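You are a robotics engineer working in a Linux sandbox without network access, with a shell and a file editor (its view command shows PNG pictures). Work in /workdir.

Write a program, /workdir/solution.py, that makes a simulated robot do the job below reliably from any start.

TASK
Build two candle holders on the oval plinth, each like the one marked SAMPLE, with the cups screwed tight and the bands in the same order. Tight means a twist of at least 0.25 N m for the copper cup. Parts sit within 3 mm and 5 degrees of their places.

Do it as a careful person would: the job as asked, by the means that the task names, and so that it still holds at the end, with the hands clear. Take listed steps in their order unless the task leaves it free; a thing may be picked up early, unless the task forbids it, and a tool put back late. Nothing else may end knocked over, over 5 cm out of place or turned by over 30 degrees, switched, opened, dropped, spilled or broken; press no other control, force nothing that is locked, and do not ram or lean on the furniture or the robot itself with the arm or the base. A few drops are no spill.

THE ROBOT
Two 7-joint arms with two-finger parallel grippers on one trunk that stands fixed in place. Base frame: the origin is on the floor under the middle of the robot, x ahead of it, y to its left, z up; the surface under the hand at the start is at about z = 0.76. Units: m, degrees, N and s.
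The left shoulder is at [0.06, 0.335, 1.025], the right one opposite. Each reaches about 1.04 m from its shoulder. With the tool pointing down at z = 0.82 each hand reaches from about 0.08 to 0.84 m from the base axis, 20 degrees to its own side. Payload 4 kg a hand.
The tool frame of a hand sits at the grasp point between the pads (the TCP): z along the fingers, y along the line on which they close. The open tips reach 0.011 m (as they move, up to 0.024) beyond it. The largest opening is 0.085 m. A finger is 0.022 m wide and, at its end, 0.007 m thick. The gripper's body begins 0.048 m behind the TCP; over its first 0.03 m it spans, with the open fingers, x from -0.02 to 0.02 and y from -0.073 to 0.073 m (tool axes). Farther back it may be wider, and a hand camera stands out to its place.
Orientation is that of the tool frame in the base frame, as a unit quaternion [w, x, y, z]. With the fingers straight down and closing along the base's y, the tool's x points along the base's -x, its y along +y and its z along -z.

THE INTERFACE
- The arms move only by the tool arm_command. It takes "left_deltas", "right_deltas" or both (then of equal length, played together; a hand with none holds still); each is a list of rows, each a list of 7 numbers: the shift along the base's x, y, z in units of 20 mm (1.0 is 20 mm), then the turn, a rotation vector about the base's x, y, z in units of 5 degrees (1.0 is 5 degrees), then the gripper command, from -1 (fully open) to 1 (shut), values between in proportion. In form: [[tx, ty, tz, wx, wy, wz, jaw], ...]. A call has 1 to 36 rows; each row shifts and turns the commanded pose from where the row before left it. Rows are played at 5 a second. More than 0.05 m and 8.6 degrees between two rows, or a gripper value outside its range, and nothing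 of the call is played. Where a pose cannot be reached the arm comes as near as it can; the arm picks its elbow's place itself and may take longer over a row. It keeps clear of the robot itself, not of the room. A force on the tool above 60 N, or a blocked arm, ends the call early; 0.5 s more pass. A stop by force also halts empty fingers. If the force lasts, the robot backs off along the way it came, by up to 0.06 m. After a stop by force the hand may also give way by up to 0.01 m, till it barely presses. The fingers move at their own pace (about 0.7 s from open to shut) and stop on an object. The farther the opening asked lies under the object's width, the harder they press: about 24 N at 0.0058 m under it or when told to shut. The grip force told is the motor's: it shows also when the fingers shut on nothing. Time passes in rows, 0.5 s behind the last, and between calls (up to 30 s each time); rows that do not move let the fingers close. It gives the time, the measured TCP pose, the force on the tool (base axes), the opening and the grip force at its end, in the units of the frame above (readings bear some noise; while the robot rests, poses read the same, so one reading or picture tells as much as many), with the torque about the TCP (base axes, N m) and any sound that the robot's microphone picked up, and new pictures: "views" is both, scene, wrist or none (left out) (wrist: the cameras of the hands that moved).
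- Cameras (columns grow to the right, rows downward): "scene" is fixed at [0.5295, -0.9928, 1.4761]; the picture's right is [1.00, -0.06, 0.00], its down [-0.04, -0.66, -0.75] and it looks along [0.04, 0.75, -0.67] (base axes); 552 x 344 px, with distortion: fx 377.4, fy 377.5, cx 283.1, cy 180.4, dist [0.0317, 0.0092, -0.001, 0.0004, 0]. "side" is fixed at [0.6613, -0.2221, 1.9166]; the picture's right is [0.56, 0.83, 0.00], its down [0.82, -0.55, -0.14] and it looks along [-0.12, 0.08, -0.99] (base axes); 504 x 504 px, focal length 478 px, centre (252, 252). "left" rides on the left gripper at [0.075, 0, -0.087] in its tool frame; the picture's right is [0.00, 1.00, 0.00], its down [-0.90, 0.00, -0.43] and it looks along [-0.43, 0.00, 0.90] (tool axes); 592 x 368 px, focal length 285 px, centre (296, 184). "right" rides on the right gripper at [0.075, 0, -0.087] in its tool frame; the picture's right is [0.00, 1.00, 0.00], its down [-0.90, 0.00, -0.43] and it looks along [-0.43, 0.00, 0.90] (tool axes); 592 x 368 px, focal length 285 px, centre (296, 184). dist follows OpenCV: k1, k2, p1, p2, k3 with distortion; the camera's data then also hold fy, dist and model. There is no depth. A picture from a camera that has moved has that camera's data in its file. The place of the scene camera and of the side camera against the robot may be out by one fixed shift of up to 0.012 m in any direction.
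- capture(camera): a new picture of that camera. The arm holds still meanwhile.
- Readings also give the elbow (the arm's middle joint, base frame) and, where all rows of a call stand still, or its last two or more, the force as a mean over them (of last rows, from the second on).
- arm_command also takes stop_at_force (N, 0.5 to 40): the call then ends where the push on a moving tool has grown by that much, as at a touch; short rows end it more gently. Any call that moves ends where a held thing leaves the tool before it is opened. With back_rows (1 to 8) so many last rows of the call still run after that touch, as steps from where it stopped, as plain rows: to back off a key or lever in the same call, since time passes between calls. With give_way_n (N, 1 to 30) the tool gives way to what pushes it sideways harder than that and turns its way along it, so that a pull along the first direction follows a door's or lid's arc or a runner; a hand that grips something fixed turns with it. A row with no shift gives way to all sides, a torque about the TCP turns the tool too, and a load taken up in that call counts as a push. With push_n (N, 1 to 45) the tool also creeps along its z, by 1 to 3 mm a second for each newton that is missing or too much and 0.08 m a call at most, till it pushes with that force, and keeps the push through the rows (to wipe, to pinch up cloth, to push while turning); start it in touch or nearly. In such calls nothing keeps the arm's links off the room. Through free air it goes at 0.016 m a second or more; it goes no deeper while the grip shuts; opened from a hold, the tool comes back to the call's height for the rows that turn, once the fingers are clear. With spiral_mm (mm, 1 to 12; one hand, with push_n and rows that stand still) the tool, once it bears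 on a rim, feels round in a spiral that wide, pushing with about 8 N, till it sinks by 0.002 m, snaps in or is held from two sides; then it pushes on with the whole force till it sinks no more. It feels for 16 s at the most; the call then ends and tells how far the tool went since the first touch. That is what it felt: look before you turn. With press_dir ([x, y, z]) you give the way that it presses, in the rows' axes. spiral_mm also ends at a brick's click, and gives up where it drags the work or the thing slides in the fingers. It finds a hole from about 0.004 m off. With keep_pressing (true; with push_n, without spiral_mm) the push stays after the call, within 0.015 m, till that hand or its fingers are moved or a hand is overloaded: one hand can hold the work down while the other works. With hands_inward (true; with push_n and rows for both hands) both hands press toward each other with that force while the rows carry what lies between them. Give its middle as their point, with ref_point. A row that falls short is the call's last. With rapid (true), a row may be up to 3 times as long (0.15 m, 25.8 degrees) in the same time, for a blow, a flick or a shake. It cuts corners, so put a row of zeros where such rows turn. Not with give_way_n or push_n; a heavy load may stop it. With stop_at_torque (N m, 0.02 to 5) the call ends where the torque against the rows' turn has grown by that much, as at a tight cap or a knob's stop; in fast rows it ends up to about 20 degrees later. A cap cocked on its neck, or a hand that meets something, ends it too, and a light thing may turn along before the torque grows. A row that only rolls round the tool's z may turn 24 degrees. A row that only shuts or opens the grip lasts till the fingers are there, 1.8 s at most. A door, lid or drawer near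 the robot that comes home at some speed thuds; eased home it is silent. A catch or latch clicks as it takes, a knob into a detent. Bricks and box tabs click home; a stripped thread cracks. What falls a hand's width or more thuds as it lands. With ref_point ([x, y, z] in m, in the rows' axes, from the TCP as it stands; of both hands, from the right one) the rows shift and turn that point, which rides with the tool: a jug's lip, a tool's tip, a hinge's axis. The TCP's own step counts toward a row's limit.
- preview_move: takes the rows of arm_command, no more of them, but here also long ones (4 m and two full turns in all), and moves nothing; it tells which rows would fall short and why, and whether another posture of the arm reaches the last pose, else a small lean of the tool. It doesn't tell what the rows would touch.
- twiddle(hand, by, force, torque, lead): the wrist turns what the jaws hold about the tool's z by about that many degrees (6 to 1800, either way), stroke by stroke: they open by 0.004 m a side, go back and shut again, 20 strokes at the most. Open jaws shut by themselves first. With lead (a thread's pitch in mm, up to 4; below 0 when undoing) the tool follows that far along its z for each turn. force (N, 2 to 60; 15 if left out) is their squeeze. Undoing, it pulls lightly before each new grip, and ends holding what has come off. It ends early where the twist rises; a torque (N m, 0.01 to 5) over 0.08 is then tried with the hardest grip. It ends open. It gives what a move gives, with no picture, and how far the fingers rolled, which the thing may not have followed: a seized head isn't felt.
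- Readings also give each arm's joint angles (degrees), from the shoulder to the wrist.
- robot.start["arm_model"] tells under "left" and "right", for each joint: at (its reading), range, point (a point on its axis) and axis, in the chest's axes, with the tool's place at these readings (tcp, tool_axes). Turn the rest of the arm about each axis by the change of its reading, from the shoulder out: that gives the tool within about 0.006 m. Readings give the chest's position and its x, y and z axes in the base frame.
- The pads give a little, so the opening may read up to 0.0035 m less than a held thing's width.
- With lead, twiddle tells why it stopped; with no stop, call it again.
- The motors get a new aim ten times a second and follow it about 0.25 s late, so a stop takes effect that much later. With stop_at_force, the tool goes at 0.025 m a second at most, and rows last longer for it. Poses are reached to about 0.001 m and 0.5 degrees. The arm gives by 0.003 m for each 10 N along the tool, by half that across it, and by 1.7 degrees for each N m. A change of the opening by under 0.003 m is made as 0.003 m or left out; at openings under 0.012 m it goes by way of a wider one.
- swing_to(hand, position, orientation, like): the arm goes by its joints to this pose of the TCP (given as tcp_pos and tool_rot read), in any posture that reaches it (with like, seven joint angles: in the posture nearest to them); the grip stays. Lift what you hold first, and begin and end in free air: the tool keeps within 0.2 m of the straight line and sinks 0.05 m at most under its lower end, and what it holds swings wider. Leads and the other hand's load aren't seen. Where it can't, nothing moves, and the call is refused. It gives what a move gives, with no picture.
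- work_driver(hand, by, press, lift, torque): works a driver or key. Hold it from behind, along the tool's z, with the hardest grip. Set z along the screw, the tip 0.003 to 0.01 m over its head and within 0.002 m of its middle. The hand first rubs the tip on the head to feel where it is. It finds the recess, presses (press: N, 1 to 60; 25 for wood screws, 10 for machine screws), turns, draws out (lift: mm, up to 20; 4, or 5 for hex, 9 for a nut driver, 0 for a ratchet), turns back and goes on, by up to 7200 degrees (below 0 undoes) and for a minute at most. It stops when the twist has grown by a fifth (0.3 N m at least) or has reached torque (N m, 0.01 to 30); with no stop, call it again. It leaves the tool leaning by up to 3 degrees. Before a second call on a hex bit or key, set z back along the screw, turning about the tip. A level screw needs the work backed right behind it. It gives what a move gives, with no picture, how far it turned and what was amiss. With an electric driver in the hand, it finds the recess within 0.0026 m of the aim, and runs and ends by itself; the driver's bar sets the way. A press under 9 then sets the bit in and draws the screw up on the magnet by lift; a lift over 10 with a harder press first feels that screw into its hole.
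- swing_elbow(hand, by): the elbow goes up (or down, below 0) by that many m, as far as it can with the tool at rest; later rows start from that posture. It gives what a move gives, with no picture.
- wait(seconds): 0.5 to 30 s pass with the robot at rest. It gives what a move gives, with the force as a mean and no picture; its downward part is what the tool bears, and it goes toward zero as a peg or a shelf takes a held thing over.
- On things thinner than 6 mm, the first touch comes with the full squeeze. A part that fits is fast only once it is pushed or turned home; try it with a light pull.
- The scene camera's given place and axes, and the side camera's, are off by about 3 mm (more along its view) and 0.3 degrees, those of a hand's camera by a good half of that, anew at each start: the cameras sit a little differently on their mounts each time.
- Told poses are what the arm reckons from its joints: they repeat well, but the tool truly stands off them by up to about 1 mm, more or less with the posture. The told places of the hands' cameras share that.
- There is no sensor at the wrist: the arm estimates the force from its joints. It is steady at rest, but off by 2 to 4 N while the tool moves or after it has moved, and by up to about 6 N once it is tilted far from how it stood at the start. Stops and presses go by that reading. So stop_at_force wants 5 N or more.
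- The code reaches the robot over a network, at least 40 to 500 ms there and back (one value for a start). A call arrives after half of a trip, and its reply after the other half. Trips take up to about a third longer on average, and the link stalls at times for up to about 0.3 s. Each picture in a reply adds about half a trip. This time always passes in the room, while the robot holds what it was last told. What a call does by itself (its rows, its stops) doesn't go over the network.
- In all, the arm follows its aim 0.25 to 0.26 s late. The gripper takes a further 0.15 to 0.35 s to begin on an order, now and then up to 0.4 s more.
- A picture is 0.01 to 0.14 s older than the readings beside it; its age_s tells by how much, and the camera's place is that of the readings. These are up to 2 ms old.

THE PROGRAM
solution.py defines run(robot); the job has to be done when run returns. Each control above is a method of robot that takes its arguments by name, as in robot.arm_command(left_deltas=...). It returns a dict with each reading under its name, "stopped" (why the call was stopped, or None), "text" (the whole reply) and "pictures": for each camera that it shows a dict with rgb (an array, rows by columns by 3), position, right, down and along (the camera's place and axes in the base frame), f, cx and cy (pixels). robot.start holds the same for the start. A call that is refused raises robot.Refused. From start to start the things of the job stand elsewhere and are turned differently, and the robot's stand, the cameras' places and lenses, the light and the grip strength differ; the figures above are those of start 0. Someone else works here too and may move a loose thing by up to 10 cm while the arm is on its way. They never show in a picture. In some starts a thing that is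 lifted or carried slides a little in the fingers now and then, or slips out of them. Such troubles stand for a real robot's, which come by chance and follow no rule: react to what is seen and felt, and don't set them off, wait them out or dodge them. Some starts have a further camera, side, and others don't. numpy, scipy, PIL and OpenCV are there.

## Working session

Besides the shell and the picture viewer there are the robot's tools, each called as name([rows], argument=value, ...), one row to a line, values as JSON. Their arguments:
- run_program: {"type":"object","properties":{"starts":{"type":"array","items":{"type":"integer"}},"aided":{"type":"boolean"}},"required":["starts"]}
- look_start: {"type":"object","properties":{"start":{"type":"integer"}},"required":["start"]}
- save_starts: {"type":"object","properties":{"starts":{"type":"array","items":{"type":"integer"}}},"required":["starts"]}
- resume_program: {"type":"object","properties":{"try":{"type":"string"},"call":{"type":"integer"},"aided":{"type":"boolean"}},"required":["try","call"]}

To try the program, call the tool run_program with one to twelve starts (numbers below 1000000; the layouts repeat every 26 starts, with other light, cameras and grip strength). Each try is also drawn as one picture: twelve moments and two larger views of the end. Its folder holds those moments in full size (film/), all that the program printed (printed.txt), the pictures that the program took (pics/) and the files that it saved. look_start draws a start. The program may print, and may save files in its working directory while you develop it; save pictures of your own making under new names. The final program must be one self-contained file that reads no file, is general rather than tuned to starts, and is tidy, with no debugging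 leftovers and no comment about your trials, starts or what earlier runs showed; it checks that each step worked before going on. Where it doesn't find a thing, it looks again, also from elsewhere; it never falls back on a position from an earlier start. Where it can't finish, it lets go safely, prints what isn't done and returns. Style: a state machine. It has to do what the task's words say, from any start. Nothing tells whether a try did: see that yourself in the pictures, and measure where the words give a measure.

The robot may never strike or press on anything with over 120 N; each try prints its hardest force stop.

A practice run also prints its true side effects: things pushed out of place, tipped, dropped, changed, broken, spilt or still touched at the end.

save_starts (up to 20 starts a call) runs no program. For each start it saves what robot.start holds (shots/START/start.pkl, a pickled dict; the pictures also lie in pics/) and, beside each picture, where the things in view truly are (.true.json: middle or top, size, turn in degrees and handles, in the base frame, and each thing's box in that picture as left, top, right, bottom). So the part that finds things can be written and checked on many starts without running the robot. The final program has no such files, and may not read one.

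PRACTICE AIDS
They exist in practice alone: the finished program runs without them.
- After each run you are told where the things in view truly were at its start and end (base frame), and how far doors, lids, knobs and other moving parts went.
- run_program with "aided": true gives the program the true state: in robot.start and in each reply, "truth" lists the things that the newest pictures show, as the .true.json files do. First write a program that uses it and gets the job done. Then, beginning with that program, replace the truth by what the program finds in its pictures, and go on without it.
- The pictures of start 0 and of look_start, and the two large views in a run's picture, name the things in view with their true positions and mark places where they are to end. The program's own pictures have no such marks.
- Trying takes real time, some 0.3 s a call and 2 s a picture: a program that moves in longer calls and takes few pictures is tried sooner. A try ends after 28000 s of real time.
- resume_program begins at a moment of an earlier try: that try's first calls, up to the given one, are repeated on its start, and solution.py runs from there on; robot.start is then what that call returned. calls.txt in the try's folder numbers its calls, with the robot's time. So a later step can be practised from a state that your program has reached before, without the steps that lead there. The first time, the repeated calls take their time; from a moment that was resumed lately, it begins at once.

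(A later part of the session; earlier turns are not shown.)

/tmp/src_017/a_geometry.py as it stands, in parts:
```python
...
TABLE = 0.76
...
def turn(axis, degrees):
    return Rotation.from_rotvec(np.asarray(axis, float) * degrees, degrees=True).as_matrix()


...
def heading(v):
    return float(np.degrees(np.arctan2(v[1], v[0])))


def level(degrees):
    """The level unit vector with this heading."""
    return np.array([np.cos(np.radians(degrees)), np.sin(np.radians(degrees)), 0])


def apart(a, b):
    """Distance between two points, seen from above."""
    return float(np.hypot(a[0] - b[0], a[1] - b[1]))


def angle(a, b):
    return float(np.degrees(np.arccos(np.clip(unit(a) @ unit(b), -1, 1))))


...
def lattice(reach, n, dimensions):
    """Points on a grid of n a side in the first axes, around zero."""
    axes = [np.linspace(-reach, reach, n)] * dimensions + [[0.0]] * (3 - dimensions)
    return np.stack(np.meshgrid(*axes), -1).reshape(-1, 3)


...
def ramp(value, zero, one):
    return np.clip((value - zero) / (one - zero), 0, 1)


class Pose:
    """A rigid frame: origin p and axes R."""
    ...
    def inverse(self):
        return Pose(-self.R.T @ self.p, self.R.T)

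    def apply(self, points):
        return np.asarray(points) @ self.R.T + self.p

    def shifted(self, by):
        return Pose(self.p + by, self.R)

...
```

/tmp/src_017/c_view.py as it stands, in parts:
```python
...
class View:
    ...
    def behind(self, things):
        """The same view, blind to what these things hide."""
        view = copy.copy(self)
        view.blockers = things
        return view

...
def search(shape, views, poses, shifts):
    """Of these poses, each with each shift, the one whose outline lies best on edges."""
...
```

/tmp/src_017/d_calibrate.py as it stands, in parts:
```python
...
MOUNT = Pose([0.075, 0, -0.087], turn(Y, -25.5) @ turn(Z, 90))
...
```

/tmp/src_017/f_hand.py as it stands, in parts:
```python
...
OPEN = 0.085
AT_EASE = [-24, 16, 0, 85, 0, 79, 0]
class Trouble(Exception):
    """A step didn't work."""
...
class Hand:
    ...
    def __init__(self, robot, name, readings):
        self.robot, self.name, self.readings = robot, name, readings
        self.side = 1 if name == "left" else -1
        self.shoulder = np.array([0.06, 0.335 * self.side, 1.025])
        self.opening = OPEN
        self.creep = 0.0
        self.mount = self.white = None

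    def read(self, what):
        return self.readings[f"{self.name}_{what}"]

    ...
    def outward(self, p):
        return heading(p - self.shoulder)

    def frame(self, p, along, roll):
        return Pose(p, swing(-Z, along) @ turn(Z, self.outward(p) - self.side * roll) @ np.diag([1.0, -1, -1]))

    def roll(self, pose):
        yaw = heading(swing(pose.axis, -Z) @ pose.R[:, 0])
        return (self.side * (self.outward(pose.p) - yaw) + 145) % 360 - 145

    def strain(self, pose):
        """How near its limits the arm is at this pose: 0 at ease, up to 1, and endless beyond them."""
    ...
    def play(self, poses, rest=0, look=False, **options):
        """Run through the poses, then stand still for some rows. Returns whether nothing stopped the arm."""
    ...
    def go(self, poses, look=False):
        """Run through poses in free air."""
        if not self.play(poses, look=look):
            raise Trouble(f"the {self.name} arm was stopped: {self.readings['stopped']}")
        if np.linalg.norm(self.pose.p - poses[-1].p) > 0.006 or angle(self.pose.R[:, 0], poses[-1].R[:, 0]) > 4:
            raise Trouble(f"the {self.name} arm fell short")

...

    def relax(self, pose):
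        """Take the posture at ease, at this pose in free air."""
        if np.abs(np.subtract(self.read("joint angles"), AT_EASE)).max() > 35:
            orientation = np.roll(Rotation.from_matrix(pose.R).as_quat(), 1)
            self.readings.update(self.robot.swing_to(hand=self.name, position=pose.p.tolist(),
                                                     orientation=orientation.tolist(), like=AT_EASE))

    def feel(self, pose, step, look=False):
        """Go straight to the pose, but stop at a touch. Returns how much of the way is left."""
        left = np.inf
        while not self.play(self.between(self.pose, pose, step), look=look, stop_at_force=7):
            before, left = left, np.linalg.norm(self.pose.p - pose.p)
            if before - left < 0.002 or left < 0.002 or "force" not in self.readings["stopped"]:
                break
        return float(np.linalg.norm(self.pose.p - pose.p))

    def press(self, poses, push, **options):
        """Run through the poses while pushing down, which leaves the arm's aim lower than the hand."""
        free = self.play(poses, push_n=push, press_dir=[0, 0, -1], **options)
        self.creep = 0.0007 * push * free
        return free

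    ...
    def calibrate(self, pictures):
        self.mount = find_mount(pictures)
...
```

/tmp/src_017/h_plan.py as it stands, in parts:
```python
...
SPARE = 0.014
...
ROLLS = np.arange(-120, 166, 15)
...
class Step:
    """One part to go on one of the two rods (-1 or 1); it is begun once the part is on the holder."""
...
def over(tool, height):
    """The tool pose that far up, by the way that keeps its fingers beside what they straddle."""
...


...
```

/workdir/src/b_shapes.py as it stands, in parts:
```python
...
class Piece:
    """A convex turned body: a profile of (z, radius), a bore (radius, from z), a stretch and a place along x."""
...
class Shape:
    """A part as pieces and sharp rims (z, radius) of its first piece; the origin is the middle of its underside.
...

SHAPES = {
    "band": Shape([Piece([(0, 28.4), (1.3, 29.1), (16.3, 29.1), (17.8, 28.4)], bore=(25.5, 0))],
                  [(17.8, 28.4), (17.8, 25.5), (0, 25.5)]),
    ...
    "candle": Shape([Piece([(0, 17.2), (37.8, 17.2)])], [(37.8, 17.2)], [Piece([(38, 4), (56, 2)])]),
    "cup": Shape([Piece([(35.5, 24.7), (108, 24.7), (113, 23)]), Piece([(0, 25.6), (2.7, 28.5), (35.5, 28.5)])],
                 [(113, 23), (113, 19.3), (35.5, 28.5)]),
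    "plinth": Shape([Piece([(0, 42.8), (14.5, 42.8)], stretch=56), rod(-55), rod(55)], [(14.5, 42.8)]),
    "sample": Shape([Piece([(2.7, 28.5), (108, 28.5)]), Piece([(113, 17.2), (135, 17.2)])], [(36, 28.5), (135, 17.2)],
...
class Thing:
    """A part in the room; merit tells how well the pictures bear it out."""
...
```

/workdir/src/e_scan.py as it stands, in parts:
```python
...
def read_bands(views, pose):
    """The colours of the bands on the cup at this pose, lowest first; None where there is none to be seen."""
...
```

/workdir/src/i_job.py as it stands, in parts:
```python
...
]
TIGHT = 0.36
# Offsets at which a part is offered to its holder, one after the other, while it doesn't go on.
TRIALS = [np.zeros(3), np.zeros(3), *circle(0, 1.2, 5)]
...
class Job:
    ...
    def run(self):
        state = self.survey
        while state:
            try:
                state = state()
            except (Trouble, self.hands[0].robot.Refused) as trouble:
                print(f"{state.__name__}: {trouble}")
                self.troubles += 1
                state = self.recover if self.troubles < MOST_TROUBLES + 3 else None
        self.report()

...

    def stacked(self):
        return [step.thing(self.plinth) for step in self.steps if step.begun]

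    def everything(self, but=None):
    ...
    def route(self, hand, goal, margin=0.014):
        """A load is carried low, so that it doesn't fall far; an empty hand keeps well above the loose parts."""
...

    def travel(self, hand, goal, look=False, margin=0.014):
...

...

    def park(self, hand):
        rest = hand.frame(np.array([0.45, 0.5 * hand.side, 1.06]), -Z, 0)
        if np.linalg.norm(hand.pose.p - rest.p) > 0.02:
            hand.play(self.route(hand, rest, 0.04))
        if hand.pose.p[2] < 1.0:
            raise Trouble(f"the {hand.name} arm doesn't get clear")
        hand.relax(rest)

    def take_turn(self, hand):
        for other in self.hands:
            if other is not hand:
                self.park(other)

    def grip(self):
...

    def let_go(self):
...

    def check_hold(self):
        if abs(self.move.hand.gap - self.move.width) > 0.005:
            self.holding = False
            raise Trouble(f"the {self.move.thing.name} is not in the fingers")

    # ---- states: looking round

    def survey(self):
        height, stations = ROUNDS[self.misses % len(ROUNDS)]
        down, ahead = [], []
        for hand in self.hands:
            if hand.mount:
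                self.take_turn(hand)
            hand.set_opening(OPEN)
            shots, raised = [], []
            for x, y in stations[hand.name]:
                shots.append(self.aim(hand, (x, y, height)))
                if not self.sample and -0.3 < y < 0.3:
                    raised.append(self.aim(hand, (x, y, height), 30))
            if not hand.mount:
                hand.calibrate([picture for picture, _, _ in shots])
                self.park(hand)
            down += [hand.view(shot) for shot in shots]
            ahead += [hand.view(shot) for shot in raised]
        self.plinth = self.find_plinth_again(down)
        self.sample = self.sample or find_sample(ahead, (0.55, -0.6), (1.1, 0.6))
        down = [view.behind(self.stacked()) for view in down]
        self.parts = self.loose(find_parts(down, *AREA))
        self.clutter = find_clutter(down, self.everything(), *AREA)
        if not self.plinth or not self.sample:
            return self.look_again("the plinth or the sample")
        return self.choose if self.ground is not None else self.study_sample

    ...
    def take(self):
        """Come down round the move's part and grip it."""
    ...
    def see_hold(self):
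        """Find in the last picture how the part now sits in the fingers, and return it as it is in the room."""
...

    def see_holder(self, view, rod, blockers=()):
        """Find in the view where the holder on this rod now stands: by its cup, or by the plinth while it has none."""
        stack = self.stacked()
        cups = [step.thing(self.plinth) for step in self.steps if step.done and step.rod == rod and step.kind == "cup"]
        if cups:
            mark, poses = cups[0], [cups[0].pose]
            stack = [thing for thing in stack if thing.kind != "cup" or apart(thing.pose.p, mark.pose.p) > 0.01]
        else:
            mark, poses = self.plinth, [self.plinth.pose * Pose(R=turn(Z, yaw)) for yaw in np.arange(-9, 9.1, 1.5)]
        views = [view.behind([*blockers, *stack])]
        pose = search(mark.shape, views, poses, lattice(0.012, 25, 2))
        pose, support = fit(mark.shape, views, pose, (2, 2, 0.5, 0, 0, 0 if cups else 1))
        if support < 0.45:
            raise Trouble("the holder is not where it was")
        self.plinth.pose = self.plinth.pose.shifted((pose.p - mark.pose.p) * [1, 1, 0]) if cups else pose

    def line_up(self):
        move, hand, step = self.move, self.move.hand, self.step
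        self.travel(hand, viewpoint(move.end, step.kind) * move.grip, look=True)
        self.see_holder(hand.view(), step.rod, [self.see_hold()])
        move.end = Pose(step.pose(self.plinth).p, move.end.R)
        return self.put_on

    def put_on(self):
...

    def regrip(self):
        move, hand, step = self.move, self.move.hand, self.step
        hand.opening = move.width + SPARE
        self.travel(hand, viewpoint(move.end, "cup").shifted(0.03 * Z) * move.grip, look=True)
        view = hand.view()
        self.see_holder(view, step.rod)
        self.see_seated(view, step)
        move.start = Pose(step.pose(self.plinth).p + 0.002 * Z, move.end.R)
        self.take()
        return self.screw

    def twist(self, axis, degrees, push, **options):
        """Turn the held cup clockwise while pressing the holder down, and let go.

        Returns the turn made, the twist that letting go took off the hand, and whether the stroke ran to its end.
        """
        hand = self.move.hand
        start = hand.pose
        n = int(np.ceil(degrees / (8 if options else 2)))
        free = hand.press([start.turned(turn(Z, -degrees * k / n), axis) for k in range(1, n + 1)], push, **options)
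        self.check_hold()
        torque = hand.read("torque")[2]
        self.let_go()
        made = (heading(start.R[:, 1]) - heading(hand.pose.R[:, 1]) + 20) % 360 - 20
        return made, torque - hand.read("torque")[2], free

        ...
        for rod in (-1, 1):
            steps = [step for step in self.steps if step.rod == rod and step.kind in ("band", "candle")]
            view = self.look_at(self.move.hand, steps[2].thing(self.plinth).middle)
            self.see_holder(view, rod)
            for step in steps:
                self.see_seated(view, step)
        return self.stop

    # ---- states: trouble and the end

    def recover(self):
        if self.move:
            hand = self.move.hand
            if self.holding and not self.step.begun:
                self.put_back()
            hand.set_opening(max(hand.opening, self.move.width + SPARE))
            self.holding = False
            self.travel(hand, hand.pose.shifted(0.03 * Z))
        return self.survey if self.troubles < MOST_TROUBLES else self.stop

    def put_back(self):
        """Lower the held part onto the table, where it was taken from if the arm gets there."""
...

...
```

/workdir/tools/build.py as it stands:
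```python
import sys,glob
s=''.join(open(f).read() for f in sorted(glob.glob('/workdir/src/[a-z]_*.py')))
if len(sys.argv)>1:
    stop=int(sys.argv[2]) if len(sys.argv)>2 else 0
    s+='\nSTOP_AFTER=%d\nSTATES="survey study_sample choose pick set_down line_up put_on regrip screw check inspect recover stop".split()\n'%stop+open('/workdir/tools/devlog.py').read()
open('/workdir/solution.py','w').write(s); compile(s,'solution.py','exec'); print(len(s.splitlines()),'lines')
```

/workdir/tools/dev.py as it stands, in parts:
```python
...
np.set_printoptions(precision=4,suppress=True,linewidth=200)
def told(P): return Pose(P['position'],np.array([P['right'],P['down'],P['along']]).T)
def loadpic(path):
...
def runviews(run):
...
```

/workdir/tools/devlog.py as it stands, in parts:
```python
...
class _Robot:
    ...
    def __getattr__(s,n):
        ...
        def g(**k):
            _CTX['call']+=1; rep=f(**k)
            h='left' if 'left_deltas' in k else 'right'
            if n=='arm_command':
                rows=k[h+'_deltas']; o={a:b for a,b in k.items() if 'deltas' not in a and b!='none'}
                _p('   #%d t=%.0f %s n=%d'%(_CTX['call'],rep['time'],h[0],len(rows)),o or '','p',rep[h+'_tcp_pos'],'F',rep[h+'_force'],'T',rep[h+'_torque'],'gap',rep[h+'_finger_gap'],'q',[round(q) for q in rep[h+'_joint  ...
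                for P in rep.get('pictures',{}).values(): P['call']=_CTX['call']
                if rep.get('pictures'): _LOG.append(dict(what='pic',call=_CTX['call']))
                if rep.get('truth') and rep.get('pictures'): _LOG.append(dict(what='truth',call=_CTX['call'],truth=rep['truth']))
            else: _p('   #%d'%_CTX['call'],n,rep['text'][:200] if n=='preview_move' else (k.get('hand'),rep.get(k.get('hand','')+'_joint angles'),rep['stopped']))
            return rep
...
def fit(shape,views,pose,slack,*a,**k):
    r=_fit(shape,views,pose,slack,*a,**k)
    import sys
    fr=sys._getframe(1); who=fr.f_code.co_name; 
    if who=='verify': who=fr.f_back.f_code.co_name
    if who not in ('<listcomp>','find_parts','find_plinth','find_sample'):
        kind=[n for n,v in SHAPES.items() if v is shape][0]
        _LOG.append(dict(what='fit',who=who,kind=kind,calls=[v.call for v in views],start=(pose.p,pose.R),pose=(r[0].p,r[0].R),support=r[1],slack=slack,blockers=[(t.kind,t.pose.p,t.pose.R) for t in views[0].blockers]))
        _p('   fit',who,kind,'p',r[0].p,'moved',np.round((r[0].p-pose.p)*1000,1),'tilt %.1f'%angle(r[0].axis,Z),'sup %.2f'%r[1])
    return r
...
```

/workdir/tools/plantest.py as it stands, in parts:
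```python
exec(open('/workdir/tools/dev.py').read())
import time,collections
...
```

resume_program(try="018_start41", call=431, aided=true)

```text
start 41: the program ran to its end; ended at 1209 s after 146 calls; force stops 0; side effects: none; picture: runs/021_start41/film.png
truly, at the start (base frame, m): oval plinth middle [0.717, -0.144, 0.794], turned -94.0 degrees; domed foot middle [0.647, 0.062, 0.77], turned -32.0 degrees; crystal bead middle [0.559, 0.116, 0.771], turned 20.0 degrees; silver rhinestone band middle [0.55, -0.093, 0.769], turned 39.0 degrees; black rhinestone band middle [0.735, 0.019, 0.769], turned -87.0 degrees; pink rhinestone band middle [0.567, 0.311, 0.769], turned -148.0 degrees; silver rhinestone band middle [0.717, 0.296, 0.769], turned -101.0 degrees; pink flameless candle middle [0.764, 0.11, 0.788], turned -117.0 degrees; domed foot middle [0.695, -0.53, 0.77], turned -92.0 degrees; crystal bead middle [0.665, -0.283, 0.771], turned -80.0 degrees; silver rhinestone band middle [0.635, -0.394, 0.769], turned 148.0 degrees; black rhinestone band middle [0.75, -0.297, 0.769], turned 95.0 degrees; pink rhinestone band middle [0.583, -0.213, 0.769], turned -150.0 degrees; silver rhinestone band middle [0.616, -0.487, 0.769], turned -1.0 degrees; pink flameless candle middle [0.541, -0.38, 0.788], turned -58.0 degrees; copper cup middle [0.662, 0.194, 0.787], turned 67.0 degrees
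truly, at the end (base frame, m): oval plinth middle [0.718, -0.142, 0.794], turned -96.0 degrees; domed foot middle [0.724, -0.087, 0.786], turned -48.0 degrees; silver rhinestone band middle [0.723, -0.087, 0.917], turned 78.0 degrees; black rhinestone band middle [0.723, -0.087, 0.881], turned -50.0 degrees; pink rhinestone band middle [0.723, -0.087, 0.899], turned 180.0 degrees; silver rhinestone band middle [0.723, -0.087, 0.863], turned -55.0 degrees; pink flameless candle middle [0.764, 0.11, 0.788], turned -117.0 degrees; domed foot middle [0.713, -0.197, 0.786], turned -65.0 degrees; silver rhinestone band middle [0.635, -0.394, 0.769], turned 148.0 degrees; black rhinestone band middle [0.75, -0.297, 0.769], turned 95.0 degrees; pink rhinestone band middle [0.583, -0.213, 0.769], turned -150.0 degrees; silver rhinestone band middle [0.616, -0.487, 0.769], turned -1.0 degrees; pink flameless candle middle [0.541, -0.38, 0.788], turned -58.0 degrees; copper cup middle [0.712, -0.198, 0.874], turned 42.0 degrees; copper cup middle [0.723, -0.087, 0.874], turned -109.0 degrees; sample candle holder middle [0.843, -0.251, 0.876], turned -76.0 degrees
144/177
P10 -40: back 144/77 grip 144/77 turn 141/116 open 142/117 tw -0.43 F [0.3, -0.2, 10.7] d [ 1.1  0.3 -5.2]
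P16 +12: back 142/138 grip 141/138 turn 142/126 open 142/126 tw 0.42 F [-3.5, -0.1, 12.9] d [ 0.7 -0.6 -5.1]
P16 +12: back 142/137 grip 142/137 turn 141/126 open 141/126 tw 0.40 F [-2.6, -0.1, 11.9] d [ 0.7 -0.4 -5.3]
P16 +12: back 141/137 grip 141/137 turn 141/126 open 141/126 tw 0.44 F [-4.6, 1.1, 12.2] d [ 0.9 -0.8 -5.1]
P16 +12: back 141/137 grip 141/137 turn 141/126 open 141/126 tw 0.35 F [-3.9, -0.5, 11.7] d [ 0.4  0.  -5.6]
P16 +12: back 141/137 grip 141/137 turn 141/126 open 141/126 tw 0.36 F [-4.8, 0.5, 13.9] d [ 0.3  0.1 -4.3]
P16 +12: back 141/137 grip 141/137 turn 140/126 open 140/126 tw 0.32 F [-3.0, 1.0, 11.9] d [ 0.8 -0.5 -5.2]
P16 +12: back 140/137 grip 140/137 turn 140/126 open 140/126 tw 0.43 F [-2.6, 2.4, 12.5] d [ 1.3 -0.7 -4.8]
P10 -40: back 140/77 grip 140/77 turn 157/117 open 157/117 tw -0.11 F [2.2, -1.5, 10.6] d [ 1.5  0.5 -3.2]
P16 +12: back 157/137 grip 158/137 turn 139/126 open 138/126 tw 0.29 F [-2.8, 1.3, 12.9] d [ 1.2  0.3 -4.8]
P16 +12: back 138/137 grip 138/137 turn 138/126 open 138/125 tw 0.20 F [-2.5, 1.1, 12.4] d [ 0.5 -1.1 -5.2]
P16 +12: back 138/137 grip 138/137 turn 138/125 open 138/125 tw 0.21 F [-2.2, 0.1, 12.3] d [ 0.6 -0.4 -5.3]
P16 +12: back 138/137 grip 138/137 turn 137/125 open 137/125 tw 0.24 F [-3.2, 1.6, 12.7] d [ 1.1 -0.7 -4.8]
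P16 +12: back 137/138 grip 137/138 turn 137/125 open 137/125 tw 0.07 F [-3.1, 0.3, 11.8] d [ 0.5 -0.4 -5.5]
P16 +12: back 137/137 grip 137/137 turn 137/125 open 137/125 tw 0.06 F [-4.1, -0.2, 13.9] d [ 0.7 -0.4 -5.1]
P16 +12: back 137/137 grip 137/137 turn 138/125 open 138/125 tw 0.06 F [-2.4, 2.6, 12.1] d [ 1.4 -0.8 -6. ]
```

```bash
cd /workdir
python3 - <<'E'
p='src/b_shapes.py'; s=open(p).read()
s=s.replace('''SHAPES = {
''','''def banded_cup(bands):
    top = 35.5 + 18 * bands
    return Shape([Piece([(top, 24.7), (108, 24.7), (113, 23)]), Piece([(0, 25.6), (2.7, 28.5), (top, 28.5)])],
                 [(113, 23), (113, 19.3), (top, 28.5)])


SHAPES = {
''')
s=s.replace('''    "cup": Shape([Piece([(35.5, 24.7), (108, 24.7), (113, 23)]), Piece([(0, 25.6), (2.7, 28.5), (35.5, 28.5)])],
                 [(113, 23), (113, 19.3), (35.5, 28.5)]),
''','''    "cup": banded_cup(0),
''')
open(p,'w').write(s)

p='src/i_job.py'; s=open(p).read()
s=s.replace('''TIGHT = 0.36
''','''# A cup counts as tight once so many of the last twists have read over so many N m; single readings are rough.
TIGHT = {1: 0.5, 2: 0.32, 4: 0.26}
''')
s=s.replace("        state = self.survey\n","        state = self.get_ready\n")
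a=s.index('    def park(self, hand):'); b=s.index('    def take_turn')
s=s[:a]+'''    def park(self, hand):
        if np.linalg.norm(hand.pose.p - hand.rest.p) > 0.02:
            hand.play(self.route(hand, hand.rest, 0.04))
        if hand.pose.p[2] < 1.0:
            raise Trouble(f"the {hand.name} arm doesn't get clear")
        hand.relax()

'''+s[b:]
s=s.replace('''    def check_hold(self):
        if abs(self.move.hand.gap - self.move.width) > 0.005:
            self.holding = False
            raise Trouble(f"the {self.move.thing.name} is not in the fingers")
''','''    def still_holding(self):
        self.holding = self.holding and abs(self.move.hand.gap - self.move.width) < 0.005
        return self.holding

    def check_hold(self):
        if not self.still_holding():
            raise Trouble(f"the {self.move.thing.name} is not in the fingers")
''')
s=s.replace('''    def survey(self):
''','''    def get_ready(self):
        for hand in self.hands:
            hand.go([hand.pose.shifted(Z * max(hand.rest.p[2] - hand.pose.p[2], 0))])
            hand.relax()
        return self.survey

    def survey(self):
''')
s=s.replace('''            if hand.mount:
                self.take_turn(hand)
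''','''            self.take_turn(hand)
''')
s=s.replace('''                hand.calibrate([picture for picture, _, _ in shots])
                self.park(hand)
''','''                hand.calibrate([picture for picture, _, _ in shots])
''')
a=s.index('    def see_holder('); b=s.index('    def line_up')
s=s[:a]+'''    def see_holder(self, view, rod, blockers=()):
        """Find in the view where the holder on this rod now stands: by its cup, or by the plinth while it has none."""
        marks = [step for step in self.steps if step.done and step.rod == rod and step.kind in ("cup", "band")]
        views = [view.behind([*blockers, *self.stacked(but=marks)])]
        if marks:
            shape, poses = banded_cup(len(marks) - 1), [marks[0].pose(self.plinth)]
        else:
            shape, poses = self.plinth.shape, [self.plinth.pose * Pose(R=turn(Z, yaw)) for yaw in np.arange(-9, 9.1, 1.5)]
        pose, support = fit(shape, views, search(shape, views, poses, lattice(0.012, 25, 2)), (2, 2, 0.5, 0, 0, not marks))
        if support > 0.5:
            self.plinth.pose = self.plinth.pose.shifted((pose.p - poses[0].p) * [1, 1, 0]) if marks else pose
        return support > 0.5

    def see_swivel(self, view, rod):
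        """Find in the view how far the plinth has turned about this rod."""
        shape, pivot, views = self.plinth.shape, Step(rod, "cup").pose(self.plinth).p, [view.behind(self.stacked())]
        pose = search(shape, views, [self.plinth.pose.turned(turn(Z, yaw), pivot) for yaw in range(-45, 16)], lattice(0.002, 3, 2))
        pose, support = fit(shape, views, pose, (1, 1, 0.5, 0, 0, 1))
        if support > 0.5:
            self.plinth.pose = self.plinth.pose.turned(pose.R @ self.plinth.pose.R.T, pivot)
        return support > 0.5

'''+s[b:]
s=s.replace('''        self.see_holder(hand.view(), step.rod, [self.see_hold()])
''','''        if not self.see_holder(hand.view(), step.rod, [self.see_hold()]):
            raise Trouble("the holder is not where it was")
''')
s=s.replace('''    def stacked(self):
        return [step.thing(self.plinth) for step in self.steps if step.begun]
''','''    def stacked(self, but=()):
        return [step.thing(self.plinth) for step in self.steps if step.begun and step not in but]
''')
a=s.index('    def regrip(self):'); b=s.index('    def twist(')
s=s[:a]+'''    def regrip(self):
        move, hand, step = self.move, self.move.hand, self.step
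        self.confirm([step])
        hand.opening = move.width + SPARE
        move.start = Pose(step.pose(self.plinth).p + 0.002 * Z, move.end.R)
        self.travel(hand, over(move.start * move.grip, 0.05))
        self.take()
        return self.screw

'''+s[b:]
a=s.index('    def twist('); b=s.index('    # ---- states: trouble and the end')
s=s[:a]+'''    def twist(self, axis, degrees, pace, **options):
        """Turn the held cup clockwise, pace degrees a row, while pressing the holder down; then let go.

        Returns the turn made, the twist that letting go took off the hand, and whether the stroke ran to its end.
        """
        hand = self.move.hand
        start = hand.pose
        angles = np.linspace(0, -degrees, int(np.ceil(degrees / pace)) + 1)[1:]
        free = hand.press([start.turned(turn(Z, a), axis) for a in angles], 11, **options)
        self.check_hold()
        torque = hand.read("torque")[2]
        self.let_go()
        made = (heading(start.R[:, 1]) - heading(hand.pose.R[:, 1]) + 20) % 360 - 20
        return made, torque - hand.read("torque")[2], free

    def screw(self):
        """Long strokes while the cup runs freely, short ones that measure the twist once it is stiff."""
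        move, hand = self.move, self.move.hand
        home = hand.pose
        axis = (home * move.grip.inverse()).p
        first, last = move.sweep
        at, turned, stiff, twists = 0.0, 0.0, False, []
        while turned < 2400 and len(twists) < 12:
            made, torque, free = self.twist(axis, 10, 2) if stiff else self.twist(axis, at - last, 8, stop_at_torque=0.3)
            twists = [*twists, torque] if stiff else []
            at, turned = at - made, turned + made
            if any(sum(twist > least for twist in twists) >= count for count, least in TIGHT.items()):
                print(f"The cup is tight after {turned:.0f} degrees, with a twist of {max(twists):.2f} N m.")
                self.step.done = True
                return self.check
            stiff = not free or torque > 0.15 or max(twists[-3:], default=0) > 0.22
            goal = first if not stiff or at - last < 15 else at
            sunk = home.shifted(-Z * min(turned / 360, 4) * 0.001)
            poses = [sunk.turned(turn(Z, a), axis) for a in np.linspace(at, goal, int(abs(goal - at) / 8) + 2)[1:]]
            hand.go(poses)
            if np.linalg.norm(hand.pose.p - poses[-1].p) > 0.001:
                hand.go(poses[-1:])
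            at = goal
            self.grip()
        raise Trouble("the cup doesn't get tight")

    # ---- states: checking the work

    def views_of(self, target):
        """Slanting views of a point on a holder, from up to three sides that the other holder leaves free."""
        hand = self.move.hand
        other = max((self.plinth.pose.apply(X * 0.055 * rod) for rod in (-1, 1)), key=lambda p: apart(p, target))
        choices = []
        for yaw in hand.outward(target) - hand.side * ROLLS:
            R = turn(Z, yaw) @ turn(Y, 19.5) @ np.diag([1.0, -1, -1])
            tool = Pose(target - R @ (MOUNT.p + 0.23 * MOUNT.axis), R)
            hidden = ramp(angle(level(yaw), (other - target) * [1, 1, 0]), 70, 40)
            choices.append((tool, hand.strain(tool) + 3 * hidden + abs(hand.roll(tool) - hand.roll(hand.pose)) / 200))
        self.travel(hand, hand.pose.shifted(0.01 * Z))
        hand.opening = OPEN
        used = []
        for tool, cost in sorted(choices, key=last_of):
            if cost < np.inf and len(used) < 3 and all(angle(tool.R[:, 1], side) > 40 for side in used):
                used.append(tool.R[:, 1])
                self.travel(hand, tool, look=True)
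                yield hand.view()

    def see_seated(self, view, step):
        """Whether the view shows the step's part in its place."""
        if step.colour:
            return read_bands([view], Step(step.rod, "cup").pose(self.plinth))[step.place] == step.colour
        thing, views = step.thing(self.plinth), [view.behind(self.stacked(but=[step]))]
        pose = search(thing.shape, views, [thing.pose], lattice(0.002, 5, 3))
        pose, support = fit(thing.shape, views, pose, (1, 1, 1, 2, 2, 0))
        return support > 0.45 and abs(pose.p[2] - thing.pose.p[2]) < 0.005 and angle(pose.axis, Z) < 5

    def confirm(self, steps):
        """Make sure by looking that these parts of one holder are in their places; else they are to be done anew."""
        rod, found = steps[0].rod, False
        for view in self.views_of(np.mean([step.thing(self.plinth).middle for step in steps], axis=0)):
            if self.see_holder(view, rod) and (steps[0].kind != "cup" or self.see_swivel(view, rod)):
                steps, found = [step for step in steps if not self.see_seated(view, step)], True
                if not steps:
                    return
        if not found:
            raise Trouble("the holder is not where it was")
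        for step in steps:
            step.begun = step.done = False
        raise Trouble(f"the {steps[0].name} is not in its place")

    def check(self):
        self.confirm([self.step])
        self.misses = self.troubles = 0
        return self.choose

    def inspect(self):
        for rod in (-1, 1):
            self.confirm([step for step in self.steps if step.rod == rod and step.kind in ("band", "candle")])
        return self.stop

'''+s[b:]
s=s.replace('''            if self.holding and not self.step.begun:
                self.put_back()''','''            if self.still_holding() and not self.step.begun:
                self.put_back()''')
s=s.replace('''            self.travel(hand, hand.pose.shifted(0.03 * Z))
        return self.survey if''','''            self.travel(hand, hand.pose.shifted(0.03 * Z))
        for hand in self.hands:
            self.park(hand)
        return self.survey if''')
open(p,'w').write(s)

p='src/f_hand.py'; s=open(p).read()
s=s.replace('''        self.opening = OPEN
        self.creep''','''        self.rest = self.frame(np.array([0.45, 0.5 * self.side, 1.06]), -Z, 0)
        self.opening = OPEN
        self.creep''')
a=s.index('    def relax('); b=s.index('    def feel(')
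s=s[:a]+'''    def relax(self):
        """Swing from free air to the rest pose, where the arm's posture is far from the one at ease."""
        if np.abs(np.subtract(self.read("joint angles"), AT_EASE)).max() > 35:
            orientation = np.roll(Rotation.from_matrix(self.rest.R).as_quat(), 1)
            self.readings.update(self.robot.swing_to(hand=self.name, position=self.rest.p.tolist(),
                                                     orientation=orientation.tolist(), like=AT_EASE))

'''+s[b:]
open(p,'w').write(s)
p='tools/devlog.py'; s=open(p).read()
s=s.replace("kind=[n for n,v in SHAPES.items() if v is shape][0]","kind=([n for n,v in SHAPES.items() if v is shape] or ['cup%d'%round((shape.pieces[0].z[0]-0.0355)/0.018)])[0]")
s=s.replace("'gap',rep[h+'_finger_gap'],","'gap',rep[h+'_finger_gap'],")
open(p,'w').write(s)
p='tools/dev.py'; s=open(p).read()
s=s.replace("def told(P)","SHAPES.update({f'cup{n}':banded_cup(n) for n in range(5)})\ndef told(P)")
open(p,'w').write(s)
p='tools/build.py'; s=open(p).read(); s=s.replace('"survey ','"get_ready survey '); open(p,'w').write(s)
E
cat > /tmp/t4.py <<'E'
exec(open('/workdir/tools/dev.py').read())
# replay see_holder with the banded model on old check/line_up pictures
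for r in ('018_start37','018_start41','018_start32','018_start46'):
    L,get=runviews(r); T={e['call']:e['truth'] for e in L if e['what']=='truth'}; out={'check':[],'line_up':[],'inspect':[]}; sw=[]
    for e in L:
        if e['what']=='fit' and e['who']=='see_holder' and e['kind']=='cup':
            v=get(e['calls'][0]); p=Pose(*e['pose']); B=[Thing(k,Pose(q,R)) for k,q,R in e['blockers']]
            mine=[b for b in B if b.kind=='band' and apart(b.pose.p,p.p)<0.02 and b.pose.p[2]<0.915]; B=[b for b in B if b not in mine]
            sh=banded_cup(len(mine)); views=[v.behind(B)]; p0=Pose([*p.p[:2],0.818])
            q,s=fit(sh,views,search(sh,views,[p0],lattice(0.012,25,2)),(2,2,0.5,0,0,0))
            t=[t for t in T[e['calls'][0]] if 'foot' in t['name'] and apart(t['centre'],p.p)<0.02]
            if t: out[v.entry['state']].append((apart(p.p,t[0]['centre'])*1000,apart(q.p,t[0]['centre'])*1000,e['support'],s))
            tp=[t for t in T[e['calls'][0]] if 'plinth' in t['name']]
            if not mine and v.entry['state']=='check' and tp:
                pl=Pose([*tp[0]['centre'][:2],TABLE],turn(Z,tp[0]['yaw'])); pl=pl.turned(turn(Z,12),q.p); views=[v.behind(B+[Thing('cup',q)])]; sh=SHAPES['plinth']
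                po=search(sh,views,[pl.turned(turn(Z,y),q.p) for y in range(-45,16)],lattice(0.002,3,2)); po,s=fit(sh,views,po,(1,1,0.5,0,0,1))
                sw.append((round((heading(po.R[:,0])-tp[0]['yaw']+180)%360-180,1),round(s,2)))
    for k,o in out.items():
        if o: o=np.array(o); print(r,k,len(o),'err old/new mean',o[:,:2].mean(0).round(1),'max',o[:,:2].max(0).round(1),'min sup',o[:,2:].min(0).round(2))
    print(sw)
E
python3 /tmp/t4.py
```

```text
018_start37 check 12 err old/new mean [2.3 1.3] max [10.7  2.7] min sup [0.5  0.62]
018_start37 line_up 10 err old/new mean [1.3 1.3] max [1.8 1.8] min sup [0.72 0.75]
[(-1.1, 0.68), (-0.1, 0.8)]
018_start41 check 12 err old/new mean [1.  1.2] max [2.1 2.5] min sup [0.77 0.76]
018_start41 line_up 10 err old/new mean [1.1 1.1] max [1.7 1.7] min sup [0.78 0.73]
018_start41 inspect 2 err old/new mean [1.1 1.4] max [1.7 2.2] min sup [0.76 0.77]
[(-0.1, 0.81), (-0.4, 0.9)]
018_start32 check 12 err old/new mean [1.5 1.5] max [2.8 2.8] min sup [0.72 0.7 ]
018_start32 line_up 10 err old/new mean [1.6 1.7] max [2.6 2.9] min sup [0.75 0.77]
018_start32 inspect 2 err old/new mean [1.4 1.5] max [2.2 2.9] min sup [0.69 0.72]
[(0.3, 0.83), (-0.2, 0.86)]
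018_start46 check 12 err old/new mean [1.4 1.5] max [3.3 3.3] min sup [0.77 0.72]
018_start46 line_up 10 err old/new mean [1.4 1.3] max [2.5 2.5] min sup [0.73 0.74]
018_start46 inspect 2 err old/new mean [1.3 1.5] max [1.5 2. ] min sup [0.83 0.81]
[(-0.6, 0.89), (-0.3, 0.87)]
```

```bash
cd /workdir && python3 tools/build.py dev && rm -rf /tmp/src_022 && cp -r src /tmp/src_022
```

```text
1601 lines
```

run_program(starts=[30,29,33,42,49,60], aided=true)

```text
start 30: the program ran to its end; ended at 1374 s after 483 calls; force stops 0; side effects: none; picture: runs/022_start30/film.png
truly, at the start (base frame, m): oval plinth middle [0.691, 0.033, 0.794], turned -179.0 degrees; domed foot middle [0.667, 0.33, 0.77], turned -10.0 degrees; crystal bead middle [0.55, 0.024, 0.771], turned -41.0 degrees; silver rhinestone band middle [0.735, 0.479, 0.769], turned -157.0 degrees; black rhinestone band middle [0.679, 0.152, 0.769], turned 75.0 degrees; pink rhinestone band middle [0.609, 0.443, 0.769], turned 69.0 degrees; silver rhinestone band middle [0.586, 0.324, 0.769], turned 176.0 degrees; pink flameless candle middle [0.584, 0.153, 0.788], turned -162.0 degrees; domed foot middle [0.768, -0.071, 0.77], turned 173.0 degrees; crystal bead middle [0.672, -0.313, 0.771], turned 56.0 degrees; silver rhinestone band middle [0.524, -0.148, 0.769], turned -91.0 degrees; black rhinestone band middle [0.664, -0.091, 0.769], turned 28.0 degrees; pink rhinestone band middle [0.516, -0.063, 0.769], turned -157.0 degrees; silver rhinestone band middle [0.581, -0.262, 0.769], turned -81.0 degrees; pink flameless candle middle [0.63, -0.186, 0.788], turned 175.0 degrees; copper cup middle [0.786, 0.306, 0.787], turned -134.0 degrees
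truly, at the end (base frame, m): 
The sample's bands, from below: ['silver', 'black', 'pink', 'silver']
line_up: the left arm was stopped: stopped in row 7 (left hand): the held thing left the tool; the commanded pose is now the measured one
The bead is not where it was.
The bead is not where it was.
The bead is not where it was.
put_on: the cup doesn't go on
The cup is tight after 1539 degrees, with a twist of 0.38 N m.
check: the left arm fell short
The silver band is not where it was.
Can't find a bead that can be taken.
left: ['bead'] 7 troubles 0

start 29: the program ran to its end; ended at 1126 s after 389 calls; force stops 0; side effects: none; picture: runs/022_start29/film.png
truly, at the start (base frame, m): oval plinth middle [0.59, -0.045, 0.794], turned -90.0 degrees; domed foot middle [0.493, 0.002, 0.77], turned -21.0 degrees; crystal bead middle [0.579, 0.101, 0.771], turned 19.0 degrees; silver rhinestone band middle [0.65, 0.317, 0.769], turned -117.0 degrees; black rhinestone band middle [0.652, 0.12, 0.769], turned -90.0 degrees; pink rhinestone band middle [0.472, 0.171, 0.769], turned 2.0 degrees; silver rhinestone band middle [0.586, 0.207, 0.769], turned -165.0 degrees; pink flameless candle middle [0.486, -0.098, 0.788], turned -154.0 degrees; domed foot middle [0.456, -0.289, 0.77], turned 121.0 degrees; crystal bead middle [0.653, -0.19, 0.771], turned -29.0 degrees; silver rhinestone band middle [0.44, -0.374, 0.769], turned 86.0 degrees; black rhinestone band middle [0.507, -0.195, 0.769], turned -6.0 degrees; pink rhinestone band middle [0.637, -0.276, 0.769], turned 5.0 degrees; silver rhinestone band middle [0.65, -0.368, 0.769], turned -73.0 degrees; pink flameless candle middle [0.551, -0.301, 0.788], turned 101.0 degrees; copper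 cup middle [0.505, 0.337, 0.787], turned 53.0 degrees
truly, at the end (base frame, m): oval plinth middle [0.59, -0.045, 0.794], turned -91.0 degrees; domed foot middle [0.591, 0.01, 0.786], turned -16.0 degrees; crystal bead middle [0.591, 0.01, 0.807], turned 27.0 degrees; silver rhinestone band middle [0.591, 0.01, 0.863], turned -146.0 degrees; black rhinestone band middle [0.591, 0.011, 0.881], turned -101.0 degrees; pink rhinestone band middle [0.591, 0.01, 0.899], turned -7.0 degrees; silver rhinestone band middle [0.59, 0.011, 0.917], turned 177.0 degrees; pink flameless candle middle [0.591, 0.011, 0.943], turned -132.0 degrees; domed foot middle [0.59, -0.101, 0.786], turned 123.0 degrees; crystal bead middle [0.59, -0.101, 0.807], turned -5.0 degrees; silver rhinestone band middle [0.589, -0.101, 0.863], turned 116.0 degrees; black rhinestone band middle [0.589, -0.101, 0.881], turned 14.0 degrees; pink rhinestone band middle [0.59, -0.101, 0.899], turned 37.0 degrees; silver rhinestone band middle [0.589, -0.102, 0.917], turned -46.0 degrees; pink flameless candle middle [0.59, -0.101, 0.943], turned 124.0 degrees; copper cup middle [0.591, 0.011, 0.874], turned 154.0 degrees
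The sample's bands, from below: ['silver', 'black', 'pink', 'silver']
The cup is tight after 1481 degrees, with a twist of 0.38 N m.
The cup is tight after 1480 degrees, with a twist of 0.40 N m.
left: [] 0 troubles 0

start 33: the program ran to its end; ended at 366 s after 99 calls; force stops 0; side effects: none; picture: runs/022_start33/film.png
truly, at the start (base frame, m): oval plinth middle [0.677, -0.141, 0.794], turned -91.0 degrees; domed foot middle [0.514, 0.036, 0.77], turned -77.0 degrees; crystal bead middle [0.517, 0.295, 0.771], turned 100.0 degrees; silver rhinestone band middle [0.579, 0.167, 0.769], turned -113.0 degrees; black rhinestone band middle [0.613, 0.047, 0.769], turned 61.0 degrees; pink rhinestone band middle [0.485, 0.126, 0.769], turned -107.0 degrees; silver rhinestone band middle [0.599, 0.345, 0.769], turned -45.0 degrees; pink flameless candle middle [0.472, -0.212, 0.788], turned -93.0 degrees; domed foot middle [0.579, -0.323, 0.77], turned 4.0 degrees; crystal bead middle [0.48, -0.301, 0.771], turned -78.0 degrees; silver rhinestone band middle [0.668, -0.52, 0.769], turned -147.0 degrees; black rhinestone band middle [0.565, -0.185, 0.769], turned -3.0 degrees; pink rhinestone band middle [0.689, -0.312, 0.769], turned 64.0 degrees; silver rhinestone band middle [0.477, -0.425, 0.769], turned 171.0 degrees; pink flameless candle middle [0.573, -0.055, 0.788], turned 30.0 degrees; copper cup middle [0.707, 0.157, 0.787], turned -166.0 degrees
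truly, at the end (base frame, m): oval plinth middle [0.677, -0.141, 0.794], turned -91.0 degrees; domed foot middle [0.679, -0.086, 0.786], turned -94.0 degrees; crystal bead middle [0.517, 0.295, 0.771], turned 100.0 degrees; silver rhinestone band middle [0.579, 0.167, 0.769], turned -113.0 degrees; black rhinestone band middle [0.613, 0.047, 0.769], turned 61.0 degrees; pink rhinestone band middle [0.485, 0.126, 0.769], turned -107.0 degrees; silver rhinestone band middle [0.599, 0.345, 0.769], turned -45.0 degrees; pink flameless candle middle [0.556, -0.242, 0.788], turned -91.0 degrees; domed foot middle [0.675, -0.196, 0.786], turned 45.0 degrees; crystal bead middle [0.48, -0.301, 0.771], turned -78.0 degrees; silver rhinestone band middle [0.668, -0.52, 0.769], turned -147.0 degrees; black rhinestone band middle [0.565, -0.185, 0.769], turned -3.0 degrees; pink rhinestone band middle [0.689, -0.312, 0.769], turned 64.0 degrees; silver rhinestone band middle [0.477, -0.425, 0.769], turned 171.0 degrees; pink flameless candle middle [0.573, -0.055, 0.788], turned 30.0 degrees; copper cup middle [0.707, 0.157, 0.787], turned -166.0 degrees
The sample's bands, from below: ['silver', 'black', 'pink', 'silver']
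The bead is not where it was.
The bead is not where it was.
The bead is not where it was.
The bead is not where it was.
Can't find the bead.
left: ['bead'] 14 troubles 0

start 42: the program ran to its end; ended at 1310 s after 428 calls; force stops 0; side effects: none; picture: runs/022_start42/film.png
truly, at the start (base frame, m): oval plinth middle [0.682, -0.15, 0.794], turned -88.0 degrees; domed foot middle [0.625, 0.0, 0.77], turned -97.0 degrees; crystal bead middle [0.64, 0.076, 0.771], turned 75.0 degrees; silver rhinestone band middle [0.642, 0.265, 0.769], turned -25.0 degrees; black rhinestone band middle [0.757, 0.107, 0.769], turned -172.0 degrees; pink rhinestone band middle [0.559, -0.137, 0.769], turned 40.0 degrees; silver rhinestone band middle [0.603, 0.161, 0.769], turned 171.0 degrees; pink flameless candle middle [0.748, 0.002, 0.788], turned 20.0 degrees; domed foot middle [0.558, -0.379, 0.77], turned -85.0 degrees; crystal bead middle [0.639, -0.296, 0.771], turned -26.0 degrees; silver rhinestone band middle [0.716, -0.483, 0.769], turned 119.0 degrees; black rhinestone band middle [0.555, -0.243, 0.769], turned -174.0 degrees; pink rhinestone band middle [0.751, -0.311, 0.769], turned -98.0 degrees; silver rhinestone band middle [0.621, -0.513, 0.769], turned -179.0 degrees; pink flameless candle middle [0.764, -0.159, 0.788], turned 174.0 degrees; copper cup middle [0.769, 0.228, 0.787], turned 8.0 degrees
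truly, at the end (base frame, m): oval plinth middle [0.682, -0.15, 0.794], turned -89.0 degrees; domed foot middle [0.682, -0.095, 0.786], turned -114.0 degrees; crystal bead middle [0.682, -0.095, 0.807], turned 58.0 degrees; silver rhinestone band middle [0.682, -0.094, 0.863], turned -113.0 degrees; black rhinestone band middle [0.682, -0.094, 0.881], turned 141.0 degrees; pink rhinestone band middle [0.681, -0.095, 0.899], turned 104.0 degrees; silver rhinestone band middle [0.682, -0.094, 0.917], turned 150.0 degrees; pink flameless candle middle [0.684, -0.205, 0.943], turned 17.0 degrees; domed foot middle [0.683, -0.206, 0.786], turned -70.0 degrees; silver rhinestone band middle [0.683, -0.205, 0.917], turned -154.0 degrees; black rhinestone band middle [0.683, -0.206, 0.881], turned -141.0 degrees; pink rhinestone band middle [0.683, -0.207, 0.899], turned -91.0 degrees; silver rhinestone band middle [0.683, -0.207, 0.863], turned -152.0 degrees; pink flameless candle middle [0.682, -0.094, 0.943], turned 175.0 degrees; copper cup middle [0.682, -0.094, 0.874], turned -156.0 degrees; copper cup middle [0.683, -0.206, 0.874], turned -92.0 degrees
The sample's bands, from below: ['silver', 'black', 'pink', 'silver']
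The cup is tight after 1478 degrees, with a twist of 0.45 N m.
pick: the cup is not in the fingers
The cup is tight after 1488 degrees, with a twist of 0.55 N m.
The pink band is not where it was.
left: [] 0 troubles 0

start 49: the program ran to its end; ended at 1120 s after 412 calls; force stops 0; side effects: none; picture: runs/022_start49/film.png
truly, at the start (base frame, m): oval plinth middle [0.665, -0.045, 0.794], turned -95.0 degrees; domed foot middle [0.521, 0.025, 0.77], turned -1.0 degrees; crystal bead middle [0.618, 0.091, 0.771], turned 173.0 degrees; silver rhinestone band middle [0.608, 0.182, 0.769], turned -87.0 degrees; black rhinestone band middle [0.513, -0.067, 0.769], turned 144.0 degrees; pink rhinestone band middle [0.514, 0.186, 0.769], turned -90.0 degrees; silver rhinestone band middle [0.516, 0.289, 0.769], turned -143.0 degrees; pink flameless candle middle [0.679, 0.192, 0.788], turned -28.0 degrees; domed foot middle [0.492, -0.175, 0.77], turned -34.0 degrees; crystal bead middle [0.608, -0.224, 0.771], turned -125.0 degrees; silver rhinestone band middle [0.622, -0.407, 0.769], turned -108.0 degrees; black rhinestone band middle [0.715, -0.404, 0.769], turned -68.0 degrees; pink rhinestone band middle [0.689, -0.207, 0.769], turned -95.0 degrees; silver rhinestone band middle [0.515, -0.284, 0.769], turned -180.0 degrees; pink flameless candle middle [0.588, -0.324, 0.788], turned -81.0 degrees; copper cup middle [0.621, 0.318, 0.787], turned -89.0 degrees
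truly, at the end (base frame, m): oval plinth middle [0.663, -0.043, 0.794], turned -97.0 degrees; domed foot middle [0.669, 0.012, 0.786], turned -55.0 degrees; crystal bead middle [0.668, 0.012, 0.807], turned 178.0 degrees; silver rhinestone band middle [0.67, 0.012, 0.917], turned -100.0 degrees; black rhinestone band middle [0.669, 0.012, 0.881], turned -143.0 degrees; pink rhinestone band middle [0.669, 0.013, 0.899], turned -109.0 degrees; silver rhinestone band middle [0.669, 0.013, 0.863], turned 118.0 degrees; pink flameless candle middle [0.67, 0.012, 0.943], turned -44.0 degrees; domed foot middle [0.656, -0.098, 0.786], turned -20.0 degrees; crystal bead middle [0.657, -0.099, 0.807], turned -119.0 degrees; silver rhinestone band middle [0.656, -0.099, 0.863], turned -80.0 degrees; black rhinestone band middle [0.657, -0.099, 0.881], turned -39.0 degrees; pink rhinestone band middle [0.657, -0.099, 0.899], turned -115.0 degrees; silver rhinestone band middle [0.656, -0.099, 0.917], turned -164.0 degrees; pink flameless candle middle [0.656, -0.099, 0.943], turned -121.0 degrees; copper cup middle [0.656, -0.099, 0.874], turned 142.0 degrees
The sample's bands, from below: ['silver', 'black', 'pink', 'silver']
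The cup is tight after 1477 degrees, with a twist of 0.52 N m.
pick: the black band is not in the fingers
The cup is tight after 1467 degrees, with a twist of 0.51 N m.
left: [] 0 troubles 0

start 60: the program ran to its end; ended at 1151 s after 420 calls; force stops 0; side effects: none; picture: runs/022_start60/film.png
truly, at the start (base frame, m): oval plinth middle [0.59, 0.093, 0.794], turned 83.0 degrees; domed foot middle [0.646, 0.252, 0.77], turned 87.0 degrees; crystal bead middle [0.718, 0.247, 0.771], turned -56.0 degrees; silver rhinestone band middle [0.517, 0.351, 0.769], turned 10.0 degrees; black rhinestone band middle [0.702, 0.137, 0.769], turned 47.0 degrees; pink rhinestone band middle [0.566, 0.262, 0.769], turned 98.0 degrees; silver rhinestone band middle [0.604, 0.39, 0.769], turned 101.0 degrees; pink flameless candle middle [0.675, 0.449, 0.788], turned -47.0 degrees; domed foot middle [0.675, -0.117, 0.77], turned -175.0 degrees; crystal bead middle [0.542, -0.083, 0.771], turned 45.0 degrees; silver rhinestone band middle [0.614, -0.311, 0.769], turned -96.0 degrees; black rhinestone band middle [0.521, -0.209, 0.769], turned -71.0 degrees; pink rhinestone band middle [0.711, -0.231, 0.769], turned -112.0 degrees; silver rhinestone band middle [0.582, -0.406, 0.769], turned 149.0 degrees; pink flameless candle middle [0.606, -0.213, 0.788], turned 62.0 degrees; copper cup middle [0.706, 0.356, 0.816], turned -84.0 degrees
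truly, at the end (base frame, m): oval plinth middle [0.59, 0.093, 0.794], turned 83.0 degrees; domed foot middle [0.597, 0.147, 0.786], turned 76.0 degrees; crystal bead middle [0.597, 0.147, 0.807], turned -67.0 degrees; silver rhinestone band middle [0.597, 0.149, 0.917], turned -11.0 degrees; black rhinestone band middle [0.598, 0.148, 0.881], turned 45.0 degrees; pink rhinestone band middle [0.597, 0.149, 0.899], turned 87.0 degrees; silver rhinestone band middle [0.598, 0.148, 0.863], turned 78.0 degrees; pink flameless candle middle [0.598, 0.148, 0.943], turned -71.0 degrees; domed foot middle [0.583, 0.038, 0.786], turned 140.0 degrees; crystal bead middle [0.584, 0.038, 0.807], turned 52.0 degrees; silver rhinestone band middle [0.582, 0.037, 0.917], turned -64.0 degrees; black rhinestone band middle [0.583, 0.037, 0.881], turned -53.0 degrees; pink rhinestone band middle [0.583, 0.038, 0.899], turned -86.0 degrees; silver rhinestone band middle [0.583, 0.037, 0.863], turned -168.0 degrees; pink flameless candle middle [0.583, 0.037, 0.943], turned 130.0 degrees; copper cup middle [0.597, 0.148, 0.874], turned -130.0 degrees
The sample's bands, from below: ['silver', 'black', 'pink', 'silver']
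put_on: the cup doesn't go on
The cup is tight after 1471 degrees, with a twist of 0.61 N m.
The cup is tight after 1468 degrees, with a twist of 0.58 N m.
left: [] 0 troubles 0
```

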